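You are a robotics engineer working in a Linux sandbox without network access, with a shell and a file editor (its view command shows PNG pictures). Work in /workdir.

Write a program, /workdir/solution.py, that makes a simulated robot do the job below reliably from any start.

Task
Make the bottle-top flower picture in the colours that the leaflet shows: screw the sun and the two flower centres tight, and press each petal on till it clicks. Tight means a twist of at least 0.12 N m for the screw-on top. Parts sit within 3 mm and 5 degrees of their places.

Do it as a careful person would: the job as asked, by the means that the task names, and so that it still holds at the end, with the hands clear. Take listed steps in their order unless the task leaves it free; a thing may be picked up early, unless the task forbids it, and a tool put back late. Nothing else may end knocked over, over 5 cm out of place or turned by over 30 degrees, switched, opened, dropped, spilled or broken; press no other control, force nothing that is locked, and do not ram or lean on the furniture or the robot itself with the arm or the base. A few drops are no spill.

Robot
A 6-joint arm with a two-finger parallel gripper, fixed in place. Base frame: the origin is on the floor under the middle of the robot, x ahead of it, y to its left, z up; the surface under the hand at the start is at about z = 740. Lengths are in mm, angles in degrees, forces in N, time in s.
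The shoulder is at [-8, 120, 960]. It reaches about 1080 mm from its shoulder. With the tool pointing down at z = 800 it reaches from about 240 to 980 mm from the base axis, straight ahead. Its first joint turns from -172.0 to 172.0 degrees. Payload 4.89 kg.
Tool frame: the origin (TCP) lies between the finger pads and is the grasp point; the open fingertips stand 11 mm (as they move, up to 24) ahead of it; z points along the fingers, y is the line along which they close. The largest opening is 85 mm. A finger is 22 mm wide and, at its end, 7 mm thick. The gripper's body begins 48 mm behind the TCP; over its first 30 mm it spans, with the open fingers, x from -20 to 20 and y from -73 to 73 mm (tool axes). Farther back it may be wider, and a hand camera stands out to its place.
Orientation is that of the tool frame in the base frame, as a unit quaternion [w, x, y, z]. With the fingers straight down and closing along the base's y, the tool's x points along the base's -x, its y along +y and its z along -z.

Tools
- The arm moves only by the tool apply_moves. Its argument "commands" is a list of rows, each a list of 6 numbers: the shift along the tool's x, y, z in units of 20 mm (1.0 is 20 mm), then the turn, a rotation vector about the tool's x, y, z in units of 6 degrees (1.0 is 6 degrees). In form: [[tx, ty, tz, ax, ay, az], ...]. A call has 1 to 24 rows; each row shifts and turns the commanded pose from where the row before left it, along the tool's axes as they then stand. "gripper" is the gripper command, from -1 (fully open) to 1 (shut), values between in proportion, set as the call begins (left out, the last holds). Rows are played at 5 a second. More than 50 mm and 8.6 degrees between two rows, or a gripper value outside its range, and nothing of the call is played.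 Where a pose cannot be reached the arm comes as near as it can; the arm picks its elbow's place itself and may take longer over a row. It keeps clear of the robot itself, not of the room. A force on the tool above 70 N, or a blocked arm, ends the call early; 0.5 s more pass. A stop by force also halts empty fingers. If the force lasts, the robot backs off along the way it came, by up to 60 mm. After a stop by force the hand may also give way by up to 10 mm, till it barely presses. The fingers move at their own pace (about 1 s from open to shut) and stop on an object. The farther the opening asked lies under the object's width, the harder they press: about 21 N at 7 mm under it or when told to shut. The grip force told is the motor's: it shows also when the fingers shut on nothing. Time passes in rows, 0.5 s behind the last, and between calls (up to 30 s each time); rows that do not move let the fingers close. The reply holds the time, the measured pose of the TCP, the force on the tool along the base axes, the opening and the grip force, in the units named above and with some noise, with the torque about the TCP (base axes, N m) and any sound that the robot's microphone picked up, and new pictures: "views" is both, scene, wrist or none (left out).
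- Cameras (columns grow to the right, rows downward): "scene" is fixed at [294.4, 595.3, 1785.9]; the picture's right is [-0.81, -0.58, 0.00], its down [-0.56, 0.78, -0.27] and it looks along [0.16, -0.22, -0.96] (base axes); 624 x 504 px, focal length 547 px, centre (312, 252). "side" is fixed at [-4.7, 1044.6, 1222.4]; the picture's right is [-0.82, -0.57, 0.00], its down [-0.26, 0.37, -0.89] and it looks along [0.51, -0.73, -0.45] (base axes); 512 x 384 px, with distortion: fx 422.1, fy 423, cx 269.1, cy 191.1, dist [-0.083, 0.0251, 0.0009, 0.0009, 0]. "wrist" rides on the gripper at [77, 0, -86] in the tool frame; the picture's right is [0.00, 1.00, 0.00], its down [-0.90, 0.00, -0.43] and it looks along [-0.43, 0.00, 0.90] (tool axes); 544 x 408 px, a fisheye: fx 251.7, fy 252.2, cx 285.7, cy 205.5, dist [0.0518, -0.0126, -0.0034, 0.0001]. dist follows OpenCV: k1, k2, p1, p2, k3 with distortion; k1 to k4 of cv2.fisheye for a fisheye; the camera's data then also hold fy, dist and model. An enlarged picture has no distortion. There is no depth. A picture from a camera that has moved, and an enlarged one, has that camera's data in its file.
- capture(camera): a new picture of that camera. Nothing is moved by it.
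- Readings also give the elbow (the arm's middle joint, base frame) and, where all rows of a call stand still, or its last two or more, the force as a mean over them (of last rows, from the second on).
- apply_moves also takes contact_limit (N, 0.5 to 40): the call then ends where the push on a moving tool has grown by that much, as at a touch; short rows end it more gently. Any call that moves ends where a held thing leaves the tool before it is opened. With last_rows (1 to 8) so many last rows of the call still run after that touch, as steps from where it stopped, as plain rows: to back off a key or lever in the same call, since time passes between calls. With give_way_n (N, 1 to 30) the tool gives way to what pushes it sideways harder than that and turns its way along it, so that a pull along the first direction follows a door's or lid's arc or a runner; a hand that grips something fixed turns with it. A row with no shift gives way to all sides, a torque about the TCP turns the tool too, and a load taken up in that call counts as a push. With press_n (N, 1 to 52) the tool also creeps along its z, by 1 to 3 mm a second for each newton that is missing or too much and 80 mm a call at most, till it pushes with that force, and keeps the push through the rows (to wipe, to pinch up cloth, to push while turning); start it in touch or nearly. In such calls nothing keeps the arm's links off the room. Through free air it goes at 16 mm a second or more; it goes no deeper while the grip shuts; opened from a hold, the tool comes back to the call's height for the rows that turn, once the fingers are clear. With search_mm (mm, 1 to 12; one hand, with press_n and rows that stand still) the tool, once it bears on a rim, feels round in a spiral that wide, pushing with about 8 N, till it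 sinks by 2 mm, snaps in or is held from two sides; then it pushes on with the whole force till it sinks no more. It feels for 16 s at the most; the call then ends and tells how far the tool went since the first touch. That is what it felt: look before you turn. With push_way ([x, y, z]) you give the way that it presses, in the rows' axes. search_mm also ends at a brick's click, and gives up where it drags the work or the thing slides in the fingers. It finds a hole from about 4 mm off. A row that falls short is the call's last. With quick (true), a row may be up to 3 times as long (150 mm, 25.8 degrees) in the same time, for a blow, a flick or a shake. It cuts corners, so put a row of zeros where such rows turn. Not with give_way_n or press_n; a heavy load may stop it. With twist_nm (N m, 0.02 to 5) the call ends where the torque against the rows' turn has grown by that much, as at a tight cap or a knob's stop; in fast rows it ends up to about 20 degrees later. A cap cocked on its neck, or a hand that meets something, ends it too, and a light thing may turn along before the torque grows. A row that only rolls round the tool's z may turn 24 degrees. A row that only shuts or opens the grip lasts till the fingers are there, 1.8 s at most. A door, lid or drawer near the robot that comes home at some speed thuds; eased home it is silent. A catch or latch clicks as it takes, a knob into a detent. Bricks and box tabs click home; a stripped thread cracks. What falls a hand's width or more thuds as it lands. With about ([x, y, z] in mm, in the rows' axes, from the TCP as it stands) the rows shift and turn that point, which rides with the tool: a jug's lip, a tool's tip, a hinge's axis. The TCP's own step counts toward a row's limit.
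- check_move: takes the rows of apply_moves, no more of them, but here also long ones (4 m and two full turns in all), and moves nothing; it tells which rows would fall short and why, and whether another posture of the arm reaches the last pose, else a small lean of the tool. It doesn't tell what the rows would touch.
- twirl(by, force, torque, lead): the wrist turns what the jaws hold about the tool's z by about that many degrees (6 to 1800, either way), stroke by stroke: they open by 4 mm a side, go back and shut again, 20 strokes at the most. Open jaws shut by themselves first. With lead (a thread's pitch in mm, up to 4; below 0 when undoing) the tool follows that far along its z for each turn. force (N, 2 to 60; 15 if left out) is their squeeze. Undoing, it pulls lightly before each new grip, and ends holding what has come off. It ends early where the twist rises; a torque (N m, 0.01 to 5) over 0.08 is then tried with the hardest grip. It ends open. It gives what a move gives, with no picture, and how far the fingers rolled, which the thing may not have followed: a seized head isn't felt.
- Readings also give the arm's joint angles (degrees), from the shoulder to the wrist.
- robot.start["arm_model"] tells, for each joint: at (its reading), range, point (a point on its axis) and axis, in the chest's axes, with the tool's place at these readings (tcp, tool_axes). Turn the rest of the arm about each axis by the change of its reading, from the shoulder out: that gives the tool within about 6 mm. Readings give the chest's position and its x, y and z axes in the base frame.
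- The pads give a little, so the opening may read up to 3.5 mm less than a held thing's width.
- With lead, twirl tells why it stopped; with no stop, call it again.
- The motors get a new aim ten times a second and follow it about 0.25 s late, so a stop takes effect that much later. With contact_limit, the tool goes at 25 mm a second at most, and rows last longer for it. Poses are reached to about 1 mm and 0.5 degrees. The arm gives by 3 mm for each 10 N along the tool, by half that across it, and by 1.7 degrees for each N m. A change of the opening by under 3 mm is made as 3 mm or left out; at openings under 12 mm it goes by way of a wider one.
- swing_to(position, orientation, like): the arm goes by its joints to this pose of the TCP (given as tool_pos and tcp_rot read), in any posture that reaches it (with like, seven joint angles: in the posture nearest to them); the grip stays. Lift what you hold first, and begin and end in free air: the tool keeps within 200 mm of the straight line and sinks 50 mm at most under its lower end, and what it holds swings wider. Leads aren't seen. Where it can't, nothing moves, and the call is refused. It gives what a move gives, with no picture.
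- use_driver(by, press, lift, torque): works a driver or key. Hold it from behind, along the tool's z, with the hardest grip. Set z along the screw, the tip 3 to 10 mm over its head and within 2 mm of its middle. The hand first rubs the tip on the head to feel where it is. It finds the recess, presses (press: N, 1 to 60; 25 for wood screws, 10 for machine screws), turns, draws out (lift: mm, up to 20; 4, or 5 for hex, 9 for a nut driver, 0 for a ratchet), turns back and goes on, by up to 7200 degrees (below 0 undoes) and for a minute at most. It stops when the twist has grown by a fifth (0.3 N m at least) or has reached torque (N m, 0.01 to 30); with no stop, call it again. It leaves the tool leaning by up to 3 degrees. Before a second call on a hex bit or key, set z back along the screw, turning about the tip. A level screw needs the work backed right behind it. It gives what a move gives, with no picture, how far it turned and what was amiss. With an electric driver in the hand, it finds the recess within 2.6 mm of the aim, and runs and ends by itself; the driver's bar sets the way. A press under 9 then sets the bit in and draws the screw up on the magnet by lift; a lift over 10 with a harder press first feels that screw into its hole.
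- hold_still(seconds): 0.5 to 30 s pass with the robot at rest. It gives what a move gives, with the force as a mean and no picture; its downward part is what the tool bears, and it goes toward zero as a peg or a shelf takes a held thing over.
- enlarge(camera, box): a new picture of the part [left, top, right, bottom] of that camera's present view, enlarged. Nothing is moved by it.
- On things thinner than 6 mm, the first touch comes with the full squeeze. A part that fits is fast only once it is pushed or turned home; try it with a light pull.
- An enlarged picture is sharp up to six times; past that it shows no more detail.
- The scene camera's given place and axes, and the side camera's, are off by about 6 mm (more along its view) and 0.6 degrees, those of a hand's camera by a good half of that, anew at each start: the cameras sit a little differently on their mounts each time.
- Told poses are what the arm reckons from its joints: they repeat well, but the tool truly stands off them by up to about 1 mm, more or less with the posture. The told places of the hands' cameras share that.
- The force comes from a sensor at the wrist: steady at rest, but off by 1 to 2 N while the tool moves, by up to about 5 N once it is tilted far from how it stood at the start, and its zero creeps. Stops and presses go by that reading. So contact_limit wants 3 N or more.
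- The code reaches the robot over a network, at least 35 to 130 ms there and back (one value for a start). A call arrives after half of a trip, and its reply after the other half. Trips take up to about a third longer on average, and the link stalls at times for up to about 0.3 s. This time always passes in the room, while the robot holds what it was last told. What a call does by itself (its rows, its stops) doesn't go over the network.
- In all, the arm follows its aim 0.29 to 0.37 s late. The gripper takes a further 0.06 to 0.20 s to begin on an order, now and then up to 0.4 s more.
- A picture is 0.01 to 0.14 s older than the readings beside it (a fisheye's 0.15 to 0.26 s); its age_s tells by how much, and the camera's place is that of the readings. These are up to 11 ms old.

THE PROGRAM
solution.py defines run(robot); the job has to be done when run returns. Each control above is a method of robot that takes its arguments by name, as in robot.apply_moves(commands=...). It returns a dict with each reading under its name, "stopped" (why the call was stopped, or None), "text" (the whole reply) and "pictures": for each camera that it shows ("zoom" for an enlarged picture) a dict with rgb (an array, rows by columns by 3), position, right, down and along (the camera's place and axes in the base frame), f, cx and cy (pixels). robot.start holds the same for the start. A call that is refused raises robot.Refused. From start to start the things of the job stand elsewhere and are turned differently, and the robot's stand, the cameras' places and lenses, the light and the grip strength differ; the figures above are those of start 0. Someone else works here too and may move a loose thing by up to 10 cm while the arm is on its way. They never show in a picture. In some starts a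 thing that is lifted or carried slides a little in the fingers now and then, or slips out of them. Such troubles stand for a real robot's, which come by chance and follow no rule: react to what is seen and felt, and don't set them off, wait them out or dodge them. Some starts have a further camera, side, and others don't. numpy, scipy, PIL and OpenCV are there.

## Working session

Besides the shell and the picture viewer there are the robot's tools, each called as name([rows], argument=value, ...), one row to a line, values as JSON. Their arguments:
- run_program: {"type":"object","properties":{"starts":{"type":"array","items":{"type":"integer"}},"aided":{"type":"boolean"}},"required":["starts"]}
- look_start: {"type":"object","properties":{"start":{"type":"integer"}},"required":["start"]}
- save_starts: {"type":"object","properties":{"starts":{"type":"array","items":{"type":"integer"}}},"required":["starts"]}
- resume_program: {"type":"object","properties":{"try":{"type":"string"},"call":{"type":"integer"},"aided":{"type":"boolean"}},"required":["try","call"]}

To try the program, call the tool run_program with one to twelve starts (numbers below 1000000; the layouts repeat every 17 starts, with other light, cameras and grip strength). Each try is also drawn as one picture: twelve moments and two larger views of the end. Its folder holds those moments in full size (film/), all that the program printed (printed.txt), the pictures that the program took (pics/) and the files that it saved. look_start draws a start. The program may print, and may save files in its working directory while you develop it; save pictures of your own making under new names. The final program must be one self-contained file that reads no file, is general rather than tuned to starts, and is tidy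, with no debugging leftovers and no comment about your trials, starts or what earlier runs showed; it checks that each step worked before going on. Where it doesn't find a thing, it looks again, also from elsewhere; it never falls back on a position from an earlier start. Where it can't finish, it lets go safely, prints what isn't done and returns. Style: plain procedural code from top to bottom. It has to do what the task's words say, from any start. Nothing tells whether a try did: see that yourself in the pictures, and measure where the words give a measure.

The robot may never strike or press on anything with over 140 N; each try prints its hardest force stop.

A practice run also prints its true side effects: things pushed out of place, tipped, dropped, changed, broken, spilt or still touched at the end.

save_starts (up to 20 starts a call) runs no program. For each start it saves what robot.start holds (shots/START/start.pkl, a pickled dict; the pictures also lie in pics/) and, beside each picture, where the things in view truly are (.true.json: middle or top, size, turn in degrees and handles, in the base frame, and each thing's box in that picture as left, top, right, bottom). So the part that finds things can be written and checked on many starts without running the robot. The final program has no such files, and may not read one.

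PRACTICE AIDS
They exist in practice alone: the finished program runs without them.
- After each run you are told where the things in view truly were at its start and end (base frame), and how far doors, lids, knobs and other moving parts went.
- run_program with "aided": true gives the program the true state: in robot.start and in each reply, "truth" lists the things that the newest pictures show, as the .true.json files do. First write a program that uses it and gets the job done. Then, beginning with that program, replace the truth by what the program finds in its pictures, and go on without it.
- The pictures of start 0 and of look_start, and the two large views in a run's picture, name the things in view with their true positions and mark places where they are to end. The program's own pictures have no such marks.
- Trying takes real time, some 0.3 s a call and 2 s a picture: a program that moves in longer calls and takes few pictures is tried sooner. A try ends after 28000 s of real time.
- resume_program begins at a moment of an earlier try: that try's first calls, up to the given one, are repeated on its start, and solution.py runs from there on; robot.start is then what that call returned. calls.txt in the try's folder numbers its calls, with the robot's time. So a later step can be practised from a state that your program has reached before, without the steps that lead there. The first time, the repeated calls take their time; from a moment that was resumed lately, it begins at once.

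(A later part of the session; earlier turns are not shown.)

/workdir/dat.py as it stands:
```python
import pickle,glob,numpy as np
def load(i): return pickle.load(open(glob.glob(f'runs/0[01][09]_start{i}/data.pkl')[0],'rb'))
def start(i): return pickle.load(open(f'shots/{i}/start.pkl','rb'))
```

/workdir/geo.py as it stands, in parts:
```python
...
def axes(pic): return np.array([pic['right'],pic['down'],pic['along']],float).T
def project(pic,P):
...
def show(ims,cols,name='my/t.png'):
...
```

View /workdir/my/t.png

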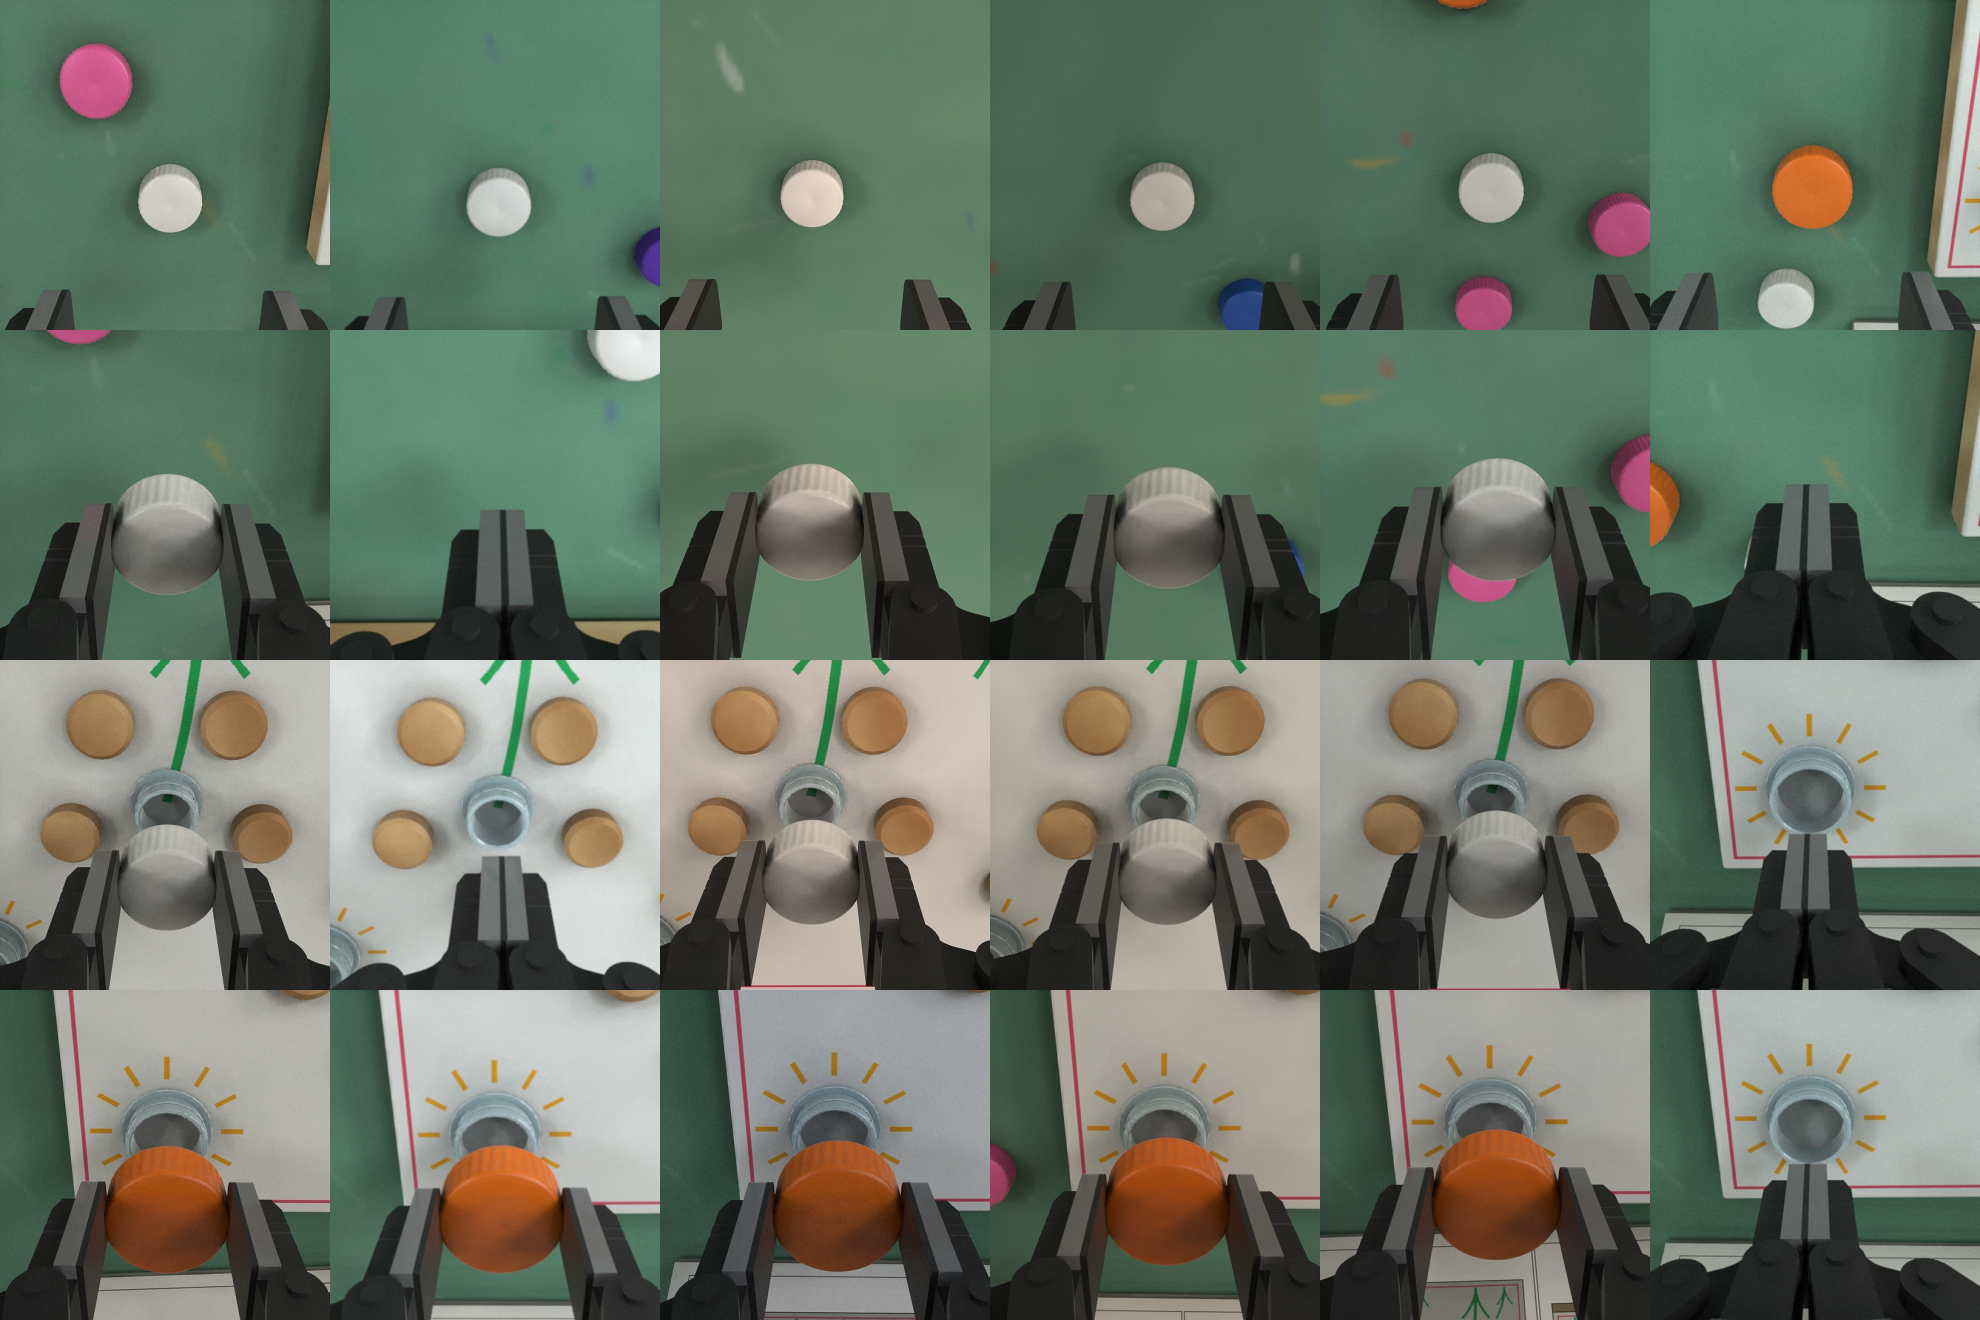

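```bash
cd /workdir; cat > t1.py <<'EOF'
from geo import *
from dat import *
np.set_printoptions(precision=2,suppress=True,linewidth=200)
names='yellow white orange purple pink purple purple pink red blue red red blue'.split()
def col(pic,P,r=5):
    a=np.linspace(0,6.28,12); Q=np.array(P)+np.c_[r*np.cos(a),r*np.sin(a),0*a]
    uv=np.round(project(pic,Q)).astype(int); h,w=pic['rgb'].shape[:2]
    if uv.min()<0 or uv[:,0].max()>=w or uv[:,1].max()>=h: return None
    return np.median(pic['rgb'][uv[:,1],uv[:,0]].astype(float),0)
for cam,views in (('wrist',('cal0','cal1','cal2','first')),('scene',('first',))):
  st={}
  for i in range(17):
    D=load(i); b=[t for t in D['truth'] if 'board' in t['name']][0]; c=np.array(b['centre'][:2]); Rz=Rot.from_euler('z',b['yaw']+90,degrees=True).as_matrix()[:2,:2]
    B=lambda x,y,z:[*(c+Rz@[x,y]),z]
    for v in views:
        pic=D[v]['pics'][cam] if cam=='wrist' else start(i)['pictures']['scene']
        w=col(pic,B(-40,-110,760),10)
        if w is None or w.mean()<100 or np.ptp(w)>45: continue
        st.setdefault('board',[]).append(w)
        items=[(n,[*t['centre'][:2],752]) for n,t in zip(names,D['caps'])]+[('wood',B(30,-39,769)),('wood',B(-14,121,769)),('table',B(-130,0,740)),('table',B(0,190,740)),('table',B(-330,0,740))]
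        for n,P in items:
            k=col(pic,P,4 if cam=='wrist' else 2)
            if k is not None and k.max()>55 and (n=='table' or not(k[1]>1.15*k[0] and k[1]>k[2]*1.05)): st.setdefault(n,[]).append(k/w)
  print(cam)
  for n,v in st.items():
    v=np.array(v,np.float32)
    if n=='board': print(n,np.percentile(v,[0,50,100],axis=0).ravel()); continue
    hsv=cv2.cvtColor(v[None],cv2.COLOR_RGB2HSV)[0]
    if n=='red': hsv[:,0]=(hsv[:,0]+180)%360-180
    print(n,len(v),'H',np.percentile(hsv[:,0],[3,10,50,90,97]),'S',np.percentile(hsv[:,1],[3,10,50,90,97]),'V',np.percentile(hsv[:,2],[3,50,97]))
EOF
python3 t1.py; cat > t2.py <<'EOF'
from geo import *
from dat import *
ims=[]
for i,sl in ((15,27),(12,27),(4,27)):
    D=load(i); L=[t for t in D['truth'] if 'leaflet' in t['name']][0]
    Rz=Rot.from_euler('z',L['yaw']+90,degrees=True).as_matrix()
    for cam in ('scene','side'):
        pic=start(i)['pictures'][cam]; im=cv2.resize(pic['rgb'],None,fx=1.3,fy=1.3)
        for x,z in ((-96.5,740),(-96.5+135,1005),(96.5,740),(96.5,1005)):
            for y in (-210,210):
                P=np.array([*L['centre'][:2],0])+Rz@[x,y,z]
                cv2.circle(im,tuple(np.round(project(pic,P)*1.3).astype(int)),3,(255,0,255) if x<50 else (0,255,255),-1)
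        ims.append(im[:500,:700])
show(ims[0::2]+ims[1::2],3)
EOF
python3 t2.py
```

```text
wrist
board [171.   170.5  165.5  219.5  219.25 213.5  255.   255.   255.  ]
white 45 H [  1.85   9.43  29.71 109.84 348.53] S [0.01 0.01 0.02 0.03 0.04] V [0.85 1.01 1.06]
orange 38 H [20.39 20.96 22.4  26.15 47.14] S [0.09 0.61 0.78 0.81 0.81] V [0.41 0.96 1.06]
purple 135 H [250.85 257.18 258.81 259.76 260.59] S [0.38 0.46 0.6  0.65 0.66] V [0.55 0.78 0.94]
pink 97 H [306.81 331.08 331.81 333.1  334.69] S [0.43 0.5  0.54 0.56 0.57] V [0.58 0.96 1.05]
red 132 H [-2.47 -2.29 -1.62 -0.45  5.12] S [0.5  0.55 0.66 0.71 0.72] V [0.68 0.91 1.01]
wood 136 H [29.21 29.81 31.21 32.64 33.46] S [0.39 0.4  0.46 0.5  0.5 ] V [0.72 0.82 0.93]
table 154 H [141.96 144.19 147.3  151.18 350.13] S [0.08 0.26 0.31 0.32 0.33] V [0.53 0.6  1.02]
yellow 48 H [46.07 46.26 47.07 48.15 48.68] S [0.61 0.66 0.78 0.83 0.86] V [0.47 1.04 1.14]
blue 84 H [215.25 220.96 222.13 223.47 224.11] S [0.34 0.5  0.64 0.7  0.7 ] V [0.57 0.83 0.97]
scene
board [137.   142.   141.   199.   200.75 192.75 234.   232.   225.5 ]
yellow 14 H [45.73 46.05 46.56 62.21 66.42] S [0.48 0.52 0.77 0.82 0.83] V [0.43 1.09 1.15]
white 16 H [  7.54   9.83  40.15 221.36 294.39] S [0.01 0.01 0.02 0.04 0.06] V [0.68 1.   1.06]
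orange 14 H [19.76 20.14 21.9  22.46 24.29] S [0.7  0.71 0.77 0.81 0.89] V [0.68 1.01 1.07]
purple 44 H [189.82 226.86 258.1  259.55 260.13] S [0.29 0.36 0.62 0.66 0.67] V [0.44 0.79 0.89]
pink 30 H [130.78 318.76 331.45 333.7  335.95] S [0.13 0.39 0.54 0.57 0.58] V [0.4  0.98 1.04]
red 46 H [-2.51 -2.31 -1.45  9.32 70.97] S [0.15 0.37 0.68 0.71 0.72] V [0.4  0.88 1.  ]
blue 29 H [196.78 204.19 222.28 223.02 223.38] S [0.4  0.49 0.64 0.7  0.7 ] V [0.44 0.79 0.93]
wood 32 H [24.13 26.38 29.92 32.88 45.53] S [0.02 0.03 0.42 0.47 0.5 ] V [0.65 0.8  0.95]
table 47 H [142.2  144.2  147.59 150.56 187.37] S [0.12 0.29 0.31 0.32 0.34] V [0.46 0.58 0.89]
```

View /workdir/my/t.png

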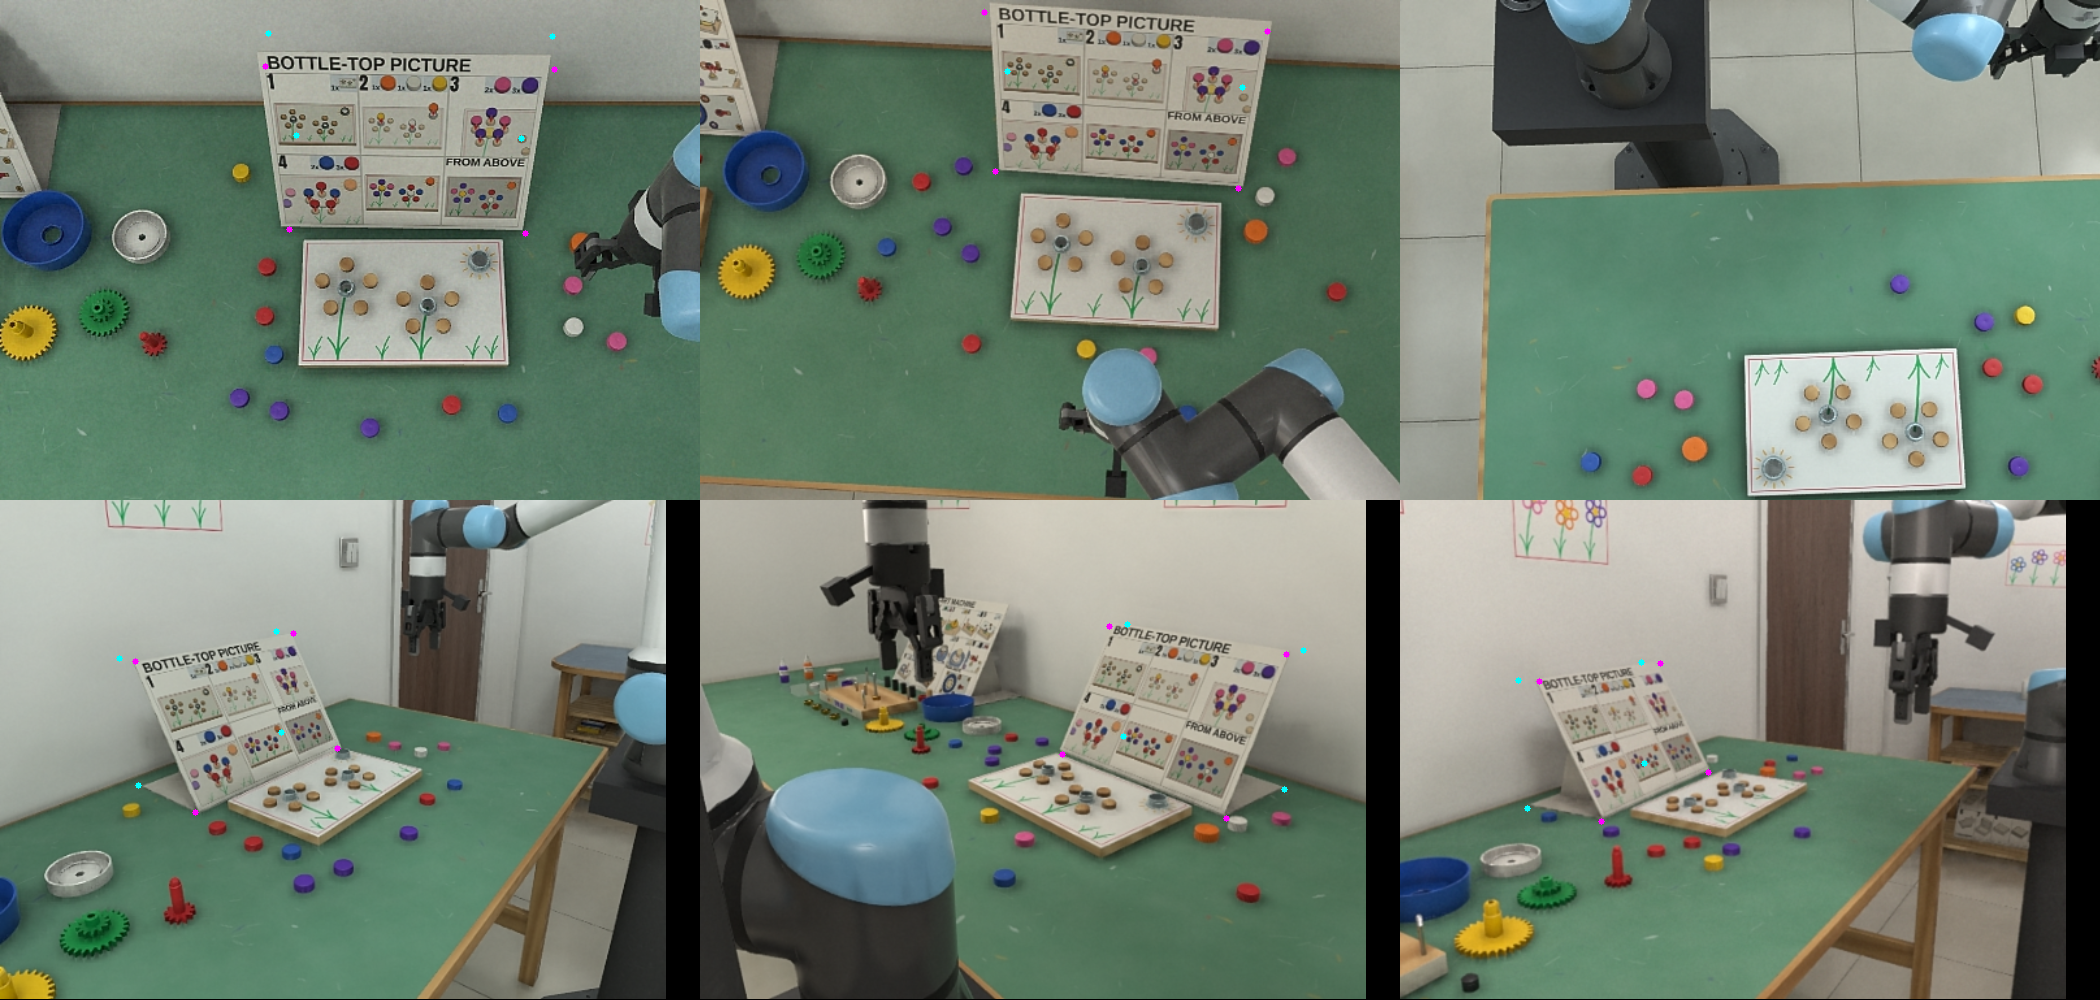

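```bash
mkdir -p /workdir/src; cd /workdir; cat > src/a_head.py <<'EOF'
"""Make the bottle-top flower picture that the leaflet shows.

The program finds the board, calibrates the hand camera on its pegs and reads the colours off
the leaflet. It then screws on the sun and the flower centres and presses on the petals, in the
leaflet's order. Lengths are in mm, angles in degrees, forces in N.
"""
import itertools

import cv2
import numpy as np
from scipy.optimize import least_squares
from scipy.spatial.transform import Rotation

# The kit. The board's frame has its origin in the middle, x towards the sky and y to the left.
TABLE_Z = 740.0
BOARD_Z = TABLE_Z + 20.0
BOARD_HALF = np.array([110.0, 170.0])
SUN = np.array([69.0, -127.0])
FLOWERS = np.array([[20.0, 96.3], [-12.0, -38.7]])
PETAL_ANGLES = np.arange(5) * 72.0
PETAL_RING = 42.0 * np.c_[np.cos(np.radians(PETAL_ANGLES)), np.sin(np.radians(PETAL_ANGLES))]
PLACES = np.vstack([SUN, FLOWERS[::-1], FLOWERS[0] + PETAL_RING, FLOWERS[1] + PETAL_RING])
NECKS = 3  # the first places are threaded necks, the others are pegs
PEG_PROFILE = [(12.3, 0.0), (12.3, 7.3), (10.6, 9.0)]  # (radius, height)
TOP_RADIUS = [19.0] + [15.0] * 12
TOP_HEIGHT = [15.0] * NECKS + [12.0] * 10
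SEAT_Z = [BOARD_Z + 2.0] * NECKS + [BOARD_Z] * 10  # lower rim of a top that is home
LEAFLET_HALF_WIDTH, LEAFLET_HEIGHT, LEAFLET_DEPTH, LEAFLET_LEAN = 210.0, 265.0, 193.0, 30.0

# Colours after white balance: hue from, hue to, saturation from, saturation to.
COLOURS = {
    "red": (346, 370, 0.42, 1.0), "orange": (11, 31, 0.63, 1.0), "yellow": (39, 58, 0.5, 1.0),
    "blue": (208, 238, 0.38, 1.0), "purple": (243, 280, 0.36, 1.0), "pink": (312, 345, 0.3, 0.85),
    "white": (0, 360, 0.0, 0.13), "wood": (23, 40, 0.26, 0.63), "table": (125, 168, 0.17, 0.48),
}
TOP_COLOURS = ["orange", "white", "yellow", "pink", "purple", "blue", "red"]
EOF
cat > src/b_vision.py <<'EOF'


# ---------------------------------------------------------------- geometry and cameras

def turn(vector):
    return Rotation.from_rotvec(vector, degrees=True).as_matrix()


def heading(angle):
    return np.array([np.cos(np.radians(angle)), np.sin(np.radians(angle))])


def bearing(vector):
    return np.degrees(np.arctan2(vector[1], vector[0]))


def wrap(angle):
    return (angle + 180.0) % 360.0 - 180.0


def from_frame(frame, points):
    """Points of a plane frame (x, y, angle) in base coordinates."""
    c, s = heading(frame[2])
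    return np.asarray(points) @ np.array([[c, s], [-s, c]]) + frame[:2]


def to_frame(frame, points):
    c, s = heading(frame[2])
    return (np.asarray(points) - frame[:2]) @ np.array([[c, -s], [s, c]])


def at_height(points, z):
    points = np.asarray(points, float)
    return np.concatenate([points, np.broadcast_to(z, points.shape[:-1])[..., None]], -1)


def project(pic, points):
    q = (np.asarray(points, float) - pic["position"]) @ pic["axes"]
    x, y, z, d = q[..., 0], q[..., 1], q[..., 2], pic.get("dist")
    if pic.get("model") == "fisheye":
        r = np.hypot(x, y) + 1e-9
        t = np.arctan2(r, z)
        scale = t * np.polyval([d[3], d[2], d[1], d[0], 1.0], t * t) / r
        a, b = x * scale, y * scale
    else:
        a, b = x / np.maximum(z, 1e-3), y / np.maximum(z, 1e-3)
        if d is not None:
            r2 = np.minimum(a * a + b * b, 2.0)
            k = np.polyval([d[4], d[1], d[0], 1.0], r2)
            a, b = (a * k + 2 * d[2] * a * b + d[3] * (r2 + 2 * a * a),
                    b * k + 2 * d[3] * a * b + d[2] * (r2 + 2 * b * b))
    return np.stack([pic["f"] * a + pic["cx"], pic.get("fy", pic["f"]) * b + pic["cy"]], -1) - 0.5


def on_plane(pic, pixels, z):
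    """Where the rays through some pixels meet the level plane at height z."""
    lens = np.array([[pic["f"], 0, pic["cx"]], [0, pic.get("fy", pic["f"]), pic["cy"]], [0, 0, 1.0]])
    undo = cv2.fisheye.undistortPoints if pic.get("model") == "fisheye" else cv2.undistortPoints
    flat = undo(np.asarray(pixels, float).reshape(-1, 1, 2) + 0.5, lens, pic.get("dist"))[:, 0]
    rays = at_height(flat, 1.0) @ pic["axes"].T
    return (pic["position"] + rays * (z - pic["position"][2]) / np.minimum(rays[:, 2:], -1e-3))[:, :2]


def remount(pic, offset):
    """The picture with its camera shifted and turned along its own axes."""
    return dict(pic, position=pic["position"] + pic["axes"] @ offset[:3], axes=pic["axes"] @ turn(offset[3:6]))


def sample(image, pixels):
    grid = np.clip(pixels, -10, 5000).astype(np.float32).reshape(-1, pixels.shape[-2], 2)
    values = cv2.remap(image, grid[..., 0], grid[..., 1], cv2.INTER_LINEAR)
    return values.reshape(pixels.shape[:-1] + image.shape[2:])


def inside(pic, pixels, margin=2.0):
    height, width = pic["rgb"].shape[:2]
    return ((pixels >= margin) & (pixels <= np.array([width, height]) - 1 - margin)).all(-1)


# ---------------------------------------------------------------- colours and round things

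def guess_white(rgb):
    """The colour of the bright, nearly grey parts of a picture."""
    pixels = cv2.blur(rgb, (3, 3)).reshape(-1, 3).astype(float)
    greys = pixels[(np.ptp(pixels, axis=1) < 0.25 * pixels.max(1)) & (pixels.max(1) < 250)]
    if len(greys) < 500:
        return np.full(3, 200.0)
    return np.median(greys[greys.sum(1) >= np.percentile(greys.sum(1), 70)], axis=0)


def develop(raw, white=None):
    """Add the camera's axes and white-balanced colour planes to a picture."""
    white = guess_white(raw["rgb"]) if white is None else white
    rgb = cv2.GaussianBlur((raw["rgb"] / white).astype(np.float32), (0, 0), 0.8)
    logs = np.log(rgb + 0.04)
    shade = logs.mean(2, keepdims=True)
    u, _, v = np.linalg.svd(np.array([raw["right"], raw["down"], raw["along"]], float).T)
    return dict(raw, position=np.array(raw["position"], float), axes=u @ v,
                hsv=cv2.cvtColor(rgb, cv2.COLOR_RGB2HSV), tones=np.dstack([logs - shade, shade]))


def has_colour(hsv, colour, darkest=0.2):
    low, high, palest, deepest = COLOURS[colour]
    return (((hsv[..., 0] - low) % 360 <= high - low) & (hsv[..., 1] >= palest) & (hsv[..., 1] <= deepest)
            & (hsv[..., 2] > darkest))


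def colour_at(pic, pixels):
    """Hue, saturation and value at the nearest pixels; black outside the picture."""
    height, width = pic["rgb"].shape[:2]
    index = np.clip(np.round(pixels), 0, [width - 1, height - 1]).astype(int)
    return pic["hsv"][index[..., 1], index[..., 0]] * inside(pic, pixels, 0)[..., None]


RING = np.array([heading(a) for a in np.arange(0, 360, 4.0)])
NORMALS = np.array([heading(a) for a in np.arange(0, 360, 7.5)])


def top_profile(place):
    radius, height = TOP_RADIUS[place], TOP_HEIGHT[place]
    return [(radius, 0.0), (radius, height - 1.0), (radius - 1.0, height)]


def solid(profile, foot, rotation=np.eye(3)):
    """Points on the rims of a round solid that stands on the point foot."""
    return np.vstack([at_height(r * RING, h) for r, h in profile]) @ rotation.T + foot


def find_blobs(pic, colour, profile, z):
    """Places of patches that have the colour and about the size of a solid standing at height z."""
    mask = has_colour(pic["hsv"], colour, 0.55 if colour == "white" else 0.2).astype(np.uint8)
    mask = cv2.morphologyEx(mask, cv2.MORPH_OPEN, np.ones((3, 3), np.uint8))
    found = []
    for contour in cv2.findContours(mask, cv2.RETR_LIST, cv2.CHAIN_APPROX_NONE)[0]:
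        if len(contour) < 14 or cv2.contourArea(contour, oriented=True) > 0:
            continue
        hull = cv2.convexHull(contour)
        flat = on_plane(pic, hull[:, 0], z + profile[-1][1] / 2)
        middle, reach = cv2.minEnclosingCircle(flat.astype(np.float32))
        if not 0.6 * profile[0][0] < reach < 2.2 * profile[0][0]:
            continue
        outline = project(pic, solid(profile, [*middle, z])).astype(np.float32)
        expected = cv2.contourArea(cv2.convexHull(outline))
        area = cv2.contourArea(contour) + 0.5 * len(contour)
        if 0.55 * expected < area < 1.4 * expected:
            found.append(np.array(middle))
    return found


def find_edges(pic, points, colour, reach):
    """Look for the outline of a coloured solid within reach (mm) of where its points project.

    Returns the outermost point, the edge's distance and whether it was seen, for each of NORMALS.
    """
    pixels = project(pic, points)
    outermost = (pixels @ NORMALS.T).argmax(0)
    width = max(reach * pic["f"] / np.linalg.norm(points.mean(0) - pic["position"]), 2.0)
    steps = np.arange(-width - 2, width + 2.01, 0.5)
    lines = pixels[outermost, None] + steps[None, :, None] * NORMALS[:, None]
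    across = NORMALS[:, None, ::-1] * [-1, 1]
    tones = np.mean([sample(pic["tones"], lines + k * across) for k in (-1.5, 0, 1.5)], axis=0)
    change = (tones[:, 4:] - tones[:, :-4]) * [1, 1, 1, 0.5 if colour == "white" else 0.15]
    strength = np.linalg.norm(change, axis=2)
    hsv = colour_at(pic, lines)
    own = has_colour(hsv, colour, 0.1)
    edge = own[:, :-8] | np.roll(has_colour(colour_at(pic, lines - 2 * NORMALS[:, None]), colour, 0.1), 0, 1)[:, :-8]
    score = strength[:, 2:-2] * edge * np.exp(-0.5 * (steps[4:-4] / width) ** 2)
    best, rows = score.argmax(1), np.arange(len(NORMALS))
    before, peak, after = (strength[rows, best + k] for k in (1, 2, 3))
    shift = 0.25 * (after - before) / np.maximum(2 * peak - before - after, 1e-6)
    seen = ((score[rows, best] > 0.03) & (peak >= before) & (peak >= after)
            & inside(pic, lines[:, 0]) & inside(pic, lines[:, -1]))
    distance = (pixels[outermost] * NORMALS).sum(1) + steps[best + 4] + np.clip(shift, -0.25, 0.25)
    return outermost, distance, seen


def fit_outlines(model, start, spread, reaches=(3.0, 1.5, 1.0)):
    """Fit a model's parameters to the outlines in its pictures.

    model(parameters) lists (picture, points, colour), and spread is how far each parameter may
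    be from its start. Returns the parameters and, for each solid, the share of its outline that fits.
    """
    def misfits(x, edges):
        return [((project(pic, points[index]) * NORMALS).sum(1) - distance)
                * np.linalg.norm(points[0] - pic["position"]) / pic["f"]
                for (pic, points, _), (index, distance, _) in zip(model(x), edges)]

    def residuals(x, edges):
        kept = [m[seen] for m, (_, _, seen) in zip(misfits(x, edges), edges)]
        return np.concatenate(kept + [(x - start) / spread * 0.25 * reach])

    x = start = np.array(start, float)
    for reach in reaches:
        edges = [find_edges(pic, points, colour, reach) for pic, points, colour in model(x)]
        x = least_squares(residuals, x, args=(edges,), loss="cauchy", f_scale=0.25 * reach, max_nfev=15).x
    return x, np.array([np.mean(seen & (np.abs(m) < 0.6)) for m, (_, _, seen) in zip(misfits(x, edges), edges)])


# ---------------------------------------------------------------- the board

def board_features(filled):
    """(place, colour, profile, height) of what stands on the board; filled maps places to colours."""
    return [(p, filled[p], top_profile(p), SEAT_Z[p]) if p in filled else (p, "wood", PEG_PROFILE, BOARD_Z)
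            for p in range(len(PLACES)) if p >= NECKS or p in filled]


def board_solids(pic, board, filled):
    spots = from_frame(board, PLACES)
    return [(pic, solid(profile, [*spots[p], z]), colour) for p, colour, profile, z in board_features(filled)]


def match_board(pic, filled, expected=None):
    """The board's frame that explains most pegs and tops in a picture, and how many it explains."""
    features = board_features(filled)
    model = PLACES[[f[0] for f in features]]
    blobs = {colour: (profile, z) for _, colour, profile, z in features}
    blobs = [(colour, spot) for colour, kind in blobs.items() for spot in find_blobs(pic, colour, *kind)]
    if len(blobs) < 3:
        return None, 0
    spots = np.array([spot for _, spot in blobs])
    alike = np.array([[f[1] == colour for colour, _ in blobs] for f in features])
    best, best_score = (None, 0), 0.0
    for (a, i), (b, j) in itertools.combinations(np.argwhere(alike), 2):
        length = np.linalg.norm(model[b] - model[a])
        if a == b or abs(np.linalg.norm(spots[j] - spots[i]) - length) > 5.0:
            continue
        frame = np.array([0, 0, wrap(bearing(spots[j] - spots[i]) - bearing(model[b] - model[a]))])
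        frame[:2] = (spots[i] + spots[j]) / 2 - from_frame(frame, (model[a] + model[b]) / 2)
        gaps = np.linalg.norm(from_frame(frame, model)[:, None] - spots, axis=2)
        gaps = np.where(alike, gaps, 99.0).min(1)
        score = np.sum(np.maximum(0, 1 - (gaps / 8.0) ** 2))
        if expected is not None and board_shift(frame, expected) < 12.0:
            score += 0.9
        if score > best_score:
            best, best_score = (frame, int(np.sum(gaps < 6.0))), score
    return best


def board_shift(one, other):
    return np.linalg.norm(from_frame(one, PLACES) - from_frame(other, PLACES), axis=1).max()


def board_white(pic, board):
    """The colour of the board's blank parts."""
    blank = from_frame(board, [(x, y) for x in range(-90, 91, 10) for y in range(-150, 151, 10)])
    pixels = project(pic, at_height(blank, BOARD_Z))
    pixels = pixels[inside(pic, pixels)]
    pixels = pixels[has_colour(colour_at(pic, pixels), "white", 0.6)]
    return np.median(sample(pic["rgb"], pixels), axis=0) if len(pixels) > 40 else guess_white(pic["rgb"])
EOF
sed -i 's/    edge = own\[:, :-8\] | np.roll(has_colour(colour_at(pic, lines - 2 \* NORMALS\[:, None\]), colour, 0.1), 0, 1)\[:, :-8\]/    edge = own[:, :-8] | has_colour(colour_at(pic, lines[:, :-8] - 2 * NORMALS[:, None]), colour, 0.1)/' src/b_vision.py
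cat src/a_head.py src/b_vision.py > vis.py
cat > t1.py <<'EOF'
from vis import *
from dat import *
import time
np.set_printoptions(precision=2,suppress=True,linewidth=200)
import pickle
out={}
for i in range(17):
    D=load(i); s=start(i); b=[t for t in D['truth'] if 'board' in t['name']][0]; true=np.array([*b['centre'][:2],b['yaw']+90])
    t=time.time(); txt=''
    for cam in ('scene','wrist'):
        f,n=match_board(develop(s['pictures'][cam]),{}); txt+=f' {cam} {n} {None if f is None else np.round(f-true)}'
    p0=develop(D['cal0']['pics']['zoom']); f,n=match_board(p0,{}); white=board_white(p0,f)
    pics=[develop(D[f'cal{k}']['pics']['zoom'],white) for k in range(3)]
    t1=time.time()
    x,q=fit_outlines(lambda x:[s for p in pics for s in board_solids(remount(p,x[3:]),x[:3],{})],[*f,0,0,0,0,0,0],np.array([20,20,5,3,3,3,.4,.4,.4]),(7,4,2,1,1))
    print(i,txt,n,'|',x[:3]-true,x[3:],np.round(np.median(q),2),(q>0.6).sum(),round(t1-t,1),round(time.time()-t1,1))
    out[i]=(white,x)
pickle.dump(out,open('my/cal.pkl','wb'))
EOF
python3 t1.py
```

```text
0  scene 10 [ 1. -5. -0.] wrist 9 [ 7.  0. -1.] 10 | [ 0.15  0.   -0.23] [-0.08 -2.17  1.48  0.31 -0.06 -0.04] 0.74 26 0.4 0.8
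1  scene 10 [11.  1.  0.] wrist 10 [-3. -0. -0.] 10 | [-1.01 -0.5  -0.28] [-1.31  0.78 -1.36 -0.3  -0.07  0.04] 0.67 21 0.5 0.8
2  scene 10 [-12.  -5.   1.] wrist 6 [15.  0. -0.] 10 | [ 0.56 -1.57  0.12] [-1.94 -2.96  0.43  0.61  0.12  0.13] 0.48 5 0.4 0.8
3  scene 10 [11. -8.  0.] wrist 10 [1. 7. 0.] 10 | [-0.85 -0.51  0.74] [-2.55 -1.57  3.75  0.01  0.   -0.68] 0.75 27 0.4 0.9
4  scene 10 [-3.  1.  0.] wrist 3 [4. 2. 1.] 10 | [-0.54 -0.54  0.39] [-0.01 -0.26  5.02 -0.26 -0.07  0.04] 0.69 26 0.4 0.7
5  scene 10 [ 6.  1. -1.] wrist 0 None 10 | [ 0.13 -0.8   0.3 ] [ 2.53 -4.3  -2.27 -0.35  0.07 -0.05] 0.54 13 0.4 0.6
6  scene 10 [-12.   1.   1.] wrist 10 [ 2.  6. -0.] 10 | [ 0.42  0.48 -7.2 ] [ 5.92 -2.51  5.84 -0.13 -3.11  6.54] 0.74 24 0.4 0.8
7  scene 10 [-2. 15.  1.] wrist 10 [-3. -9. -0.] 10 | [ 0.76 -0.42 -5.86] [11.12 -0.12 -1.79 -0.25 -2.06  5.13] 0.77 29 0.4 0.7
8  scene 10 [3. 6. 1.] wrist 10 [3. 8. 0.] 10 | [ 1.39 -1.63 10.9 ] [-16.64   0.97   3.6    0.07   4.31  -9.91] 0.7 26 0.4 0.8
9  scene 10 [-1.  3. -0.] wrist 8 [-1.  2. -0.] 10 | [ 0.39 -0.71 -8.4 ] [ 7.54  1.09  4.23 -0.3  -3.61  7.64] 0.74 25 0.4 0.8
10  scene 10 [-3. 15.  0.] wrist 6 [-2.  1.  1.] 10 | [ 1.02 -4.66 19.65] [-25.67   2.56  -3.68  -0.16   8.65 -17.29] 0.74 25 0.3 0.7
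11  scene 10 [ 2. -6.  0.] wrist 10 [-4. -3.  0.] 10 | [ 0.35 -1.59  0.14] [-0.71  1.09  0.52 -0.25  0.21  0.14] 0.77 26 0.4 0.7
12  scene 10 [ 2. -8.  0.] wrist 10 [-4. -2.  0.] 10 | [-0.3  -0.43  0.31] [ 1.31  1.85 -1.96 -0.03  0.26  0.11] 0.6 16 0.4 0.7
13  scene 10 [ -3. -10.   0.] wrist 10 [ 2. 12. -0.] 10 | [-1.76  0.98 -3.45] [  3.38  -3.1  -10.22  -0.19  -1.45   2.87] 0.73 24 0.4 0.9
14  scene 10 [-4.  4. -0.] wrist 9 [ 5. -5. -0.] 10 | [ 0.41 -2.38 -0.4 ] [-1.13 -5.78 -3.6  -0.29  0.26  0.2 ] 0.5 7 0.4 0.8
15  scene 10 [ 1. 10. -0.] wrist 9 [-2. -8.  0.] 10 | [-1.33 -0.49  0.15] [ 0.83  1.26 -3.94 -0.05  0.33 -0.03] 0.49 8 0.4 0.6
16  scene 7 [ 1.  4. -0.] wrist 10 [ 2. -2. -0.] 10 | [-0.58 -0.49 -8.07] [12.25 -3.06  3.08 -0.21 -3.6   7.21] 0.58 13 0.3 0.7
```

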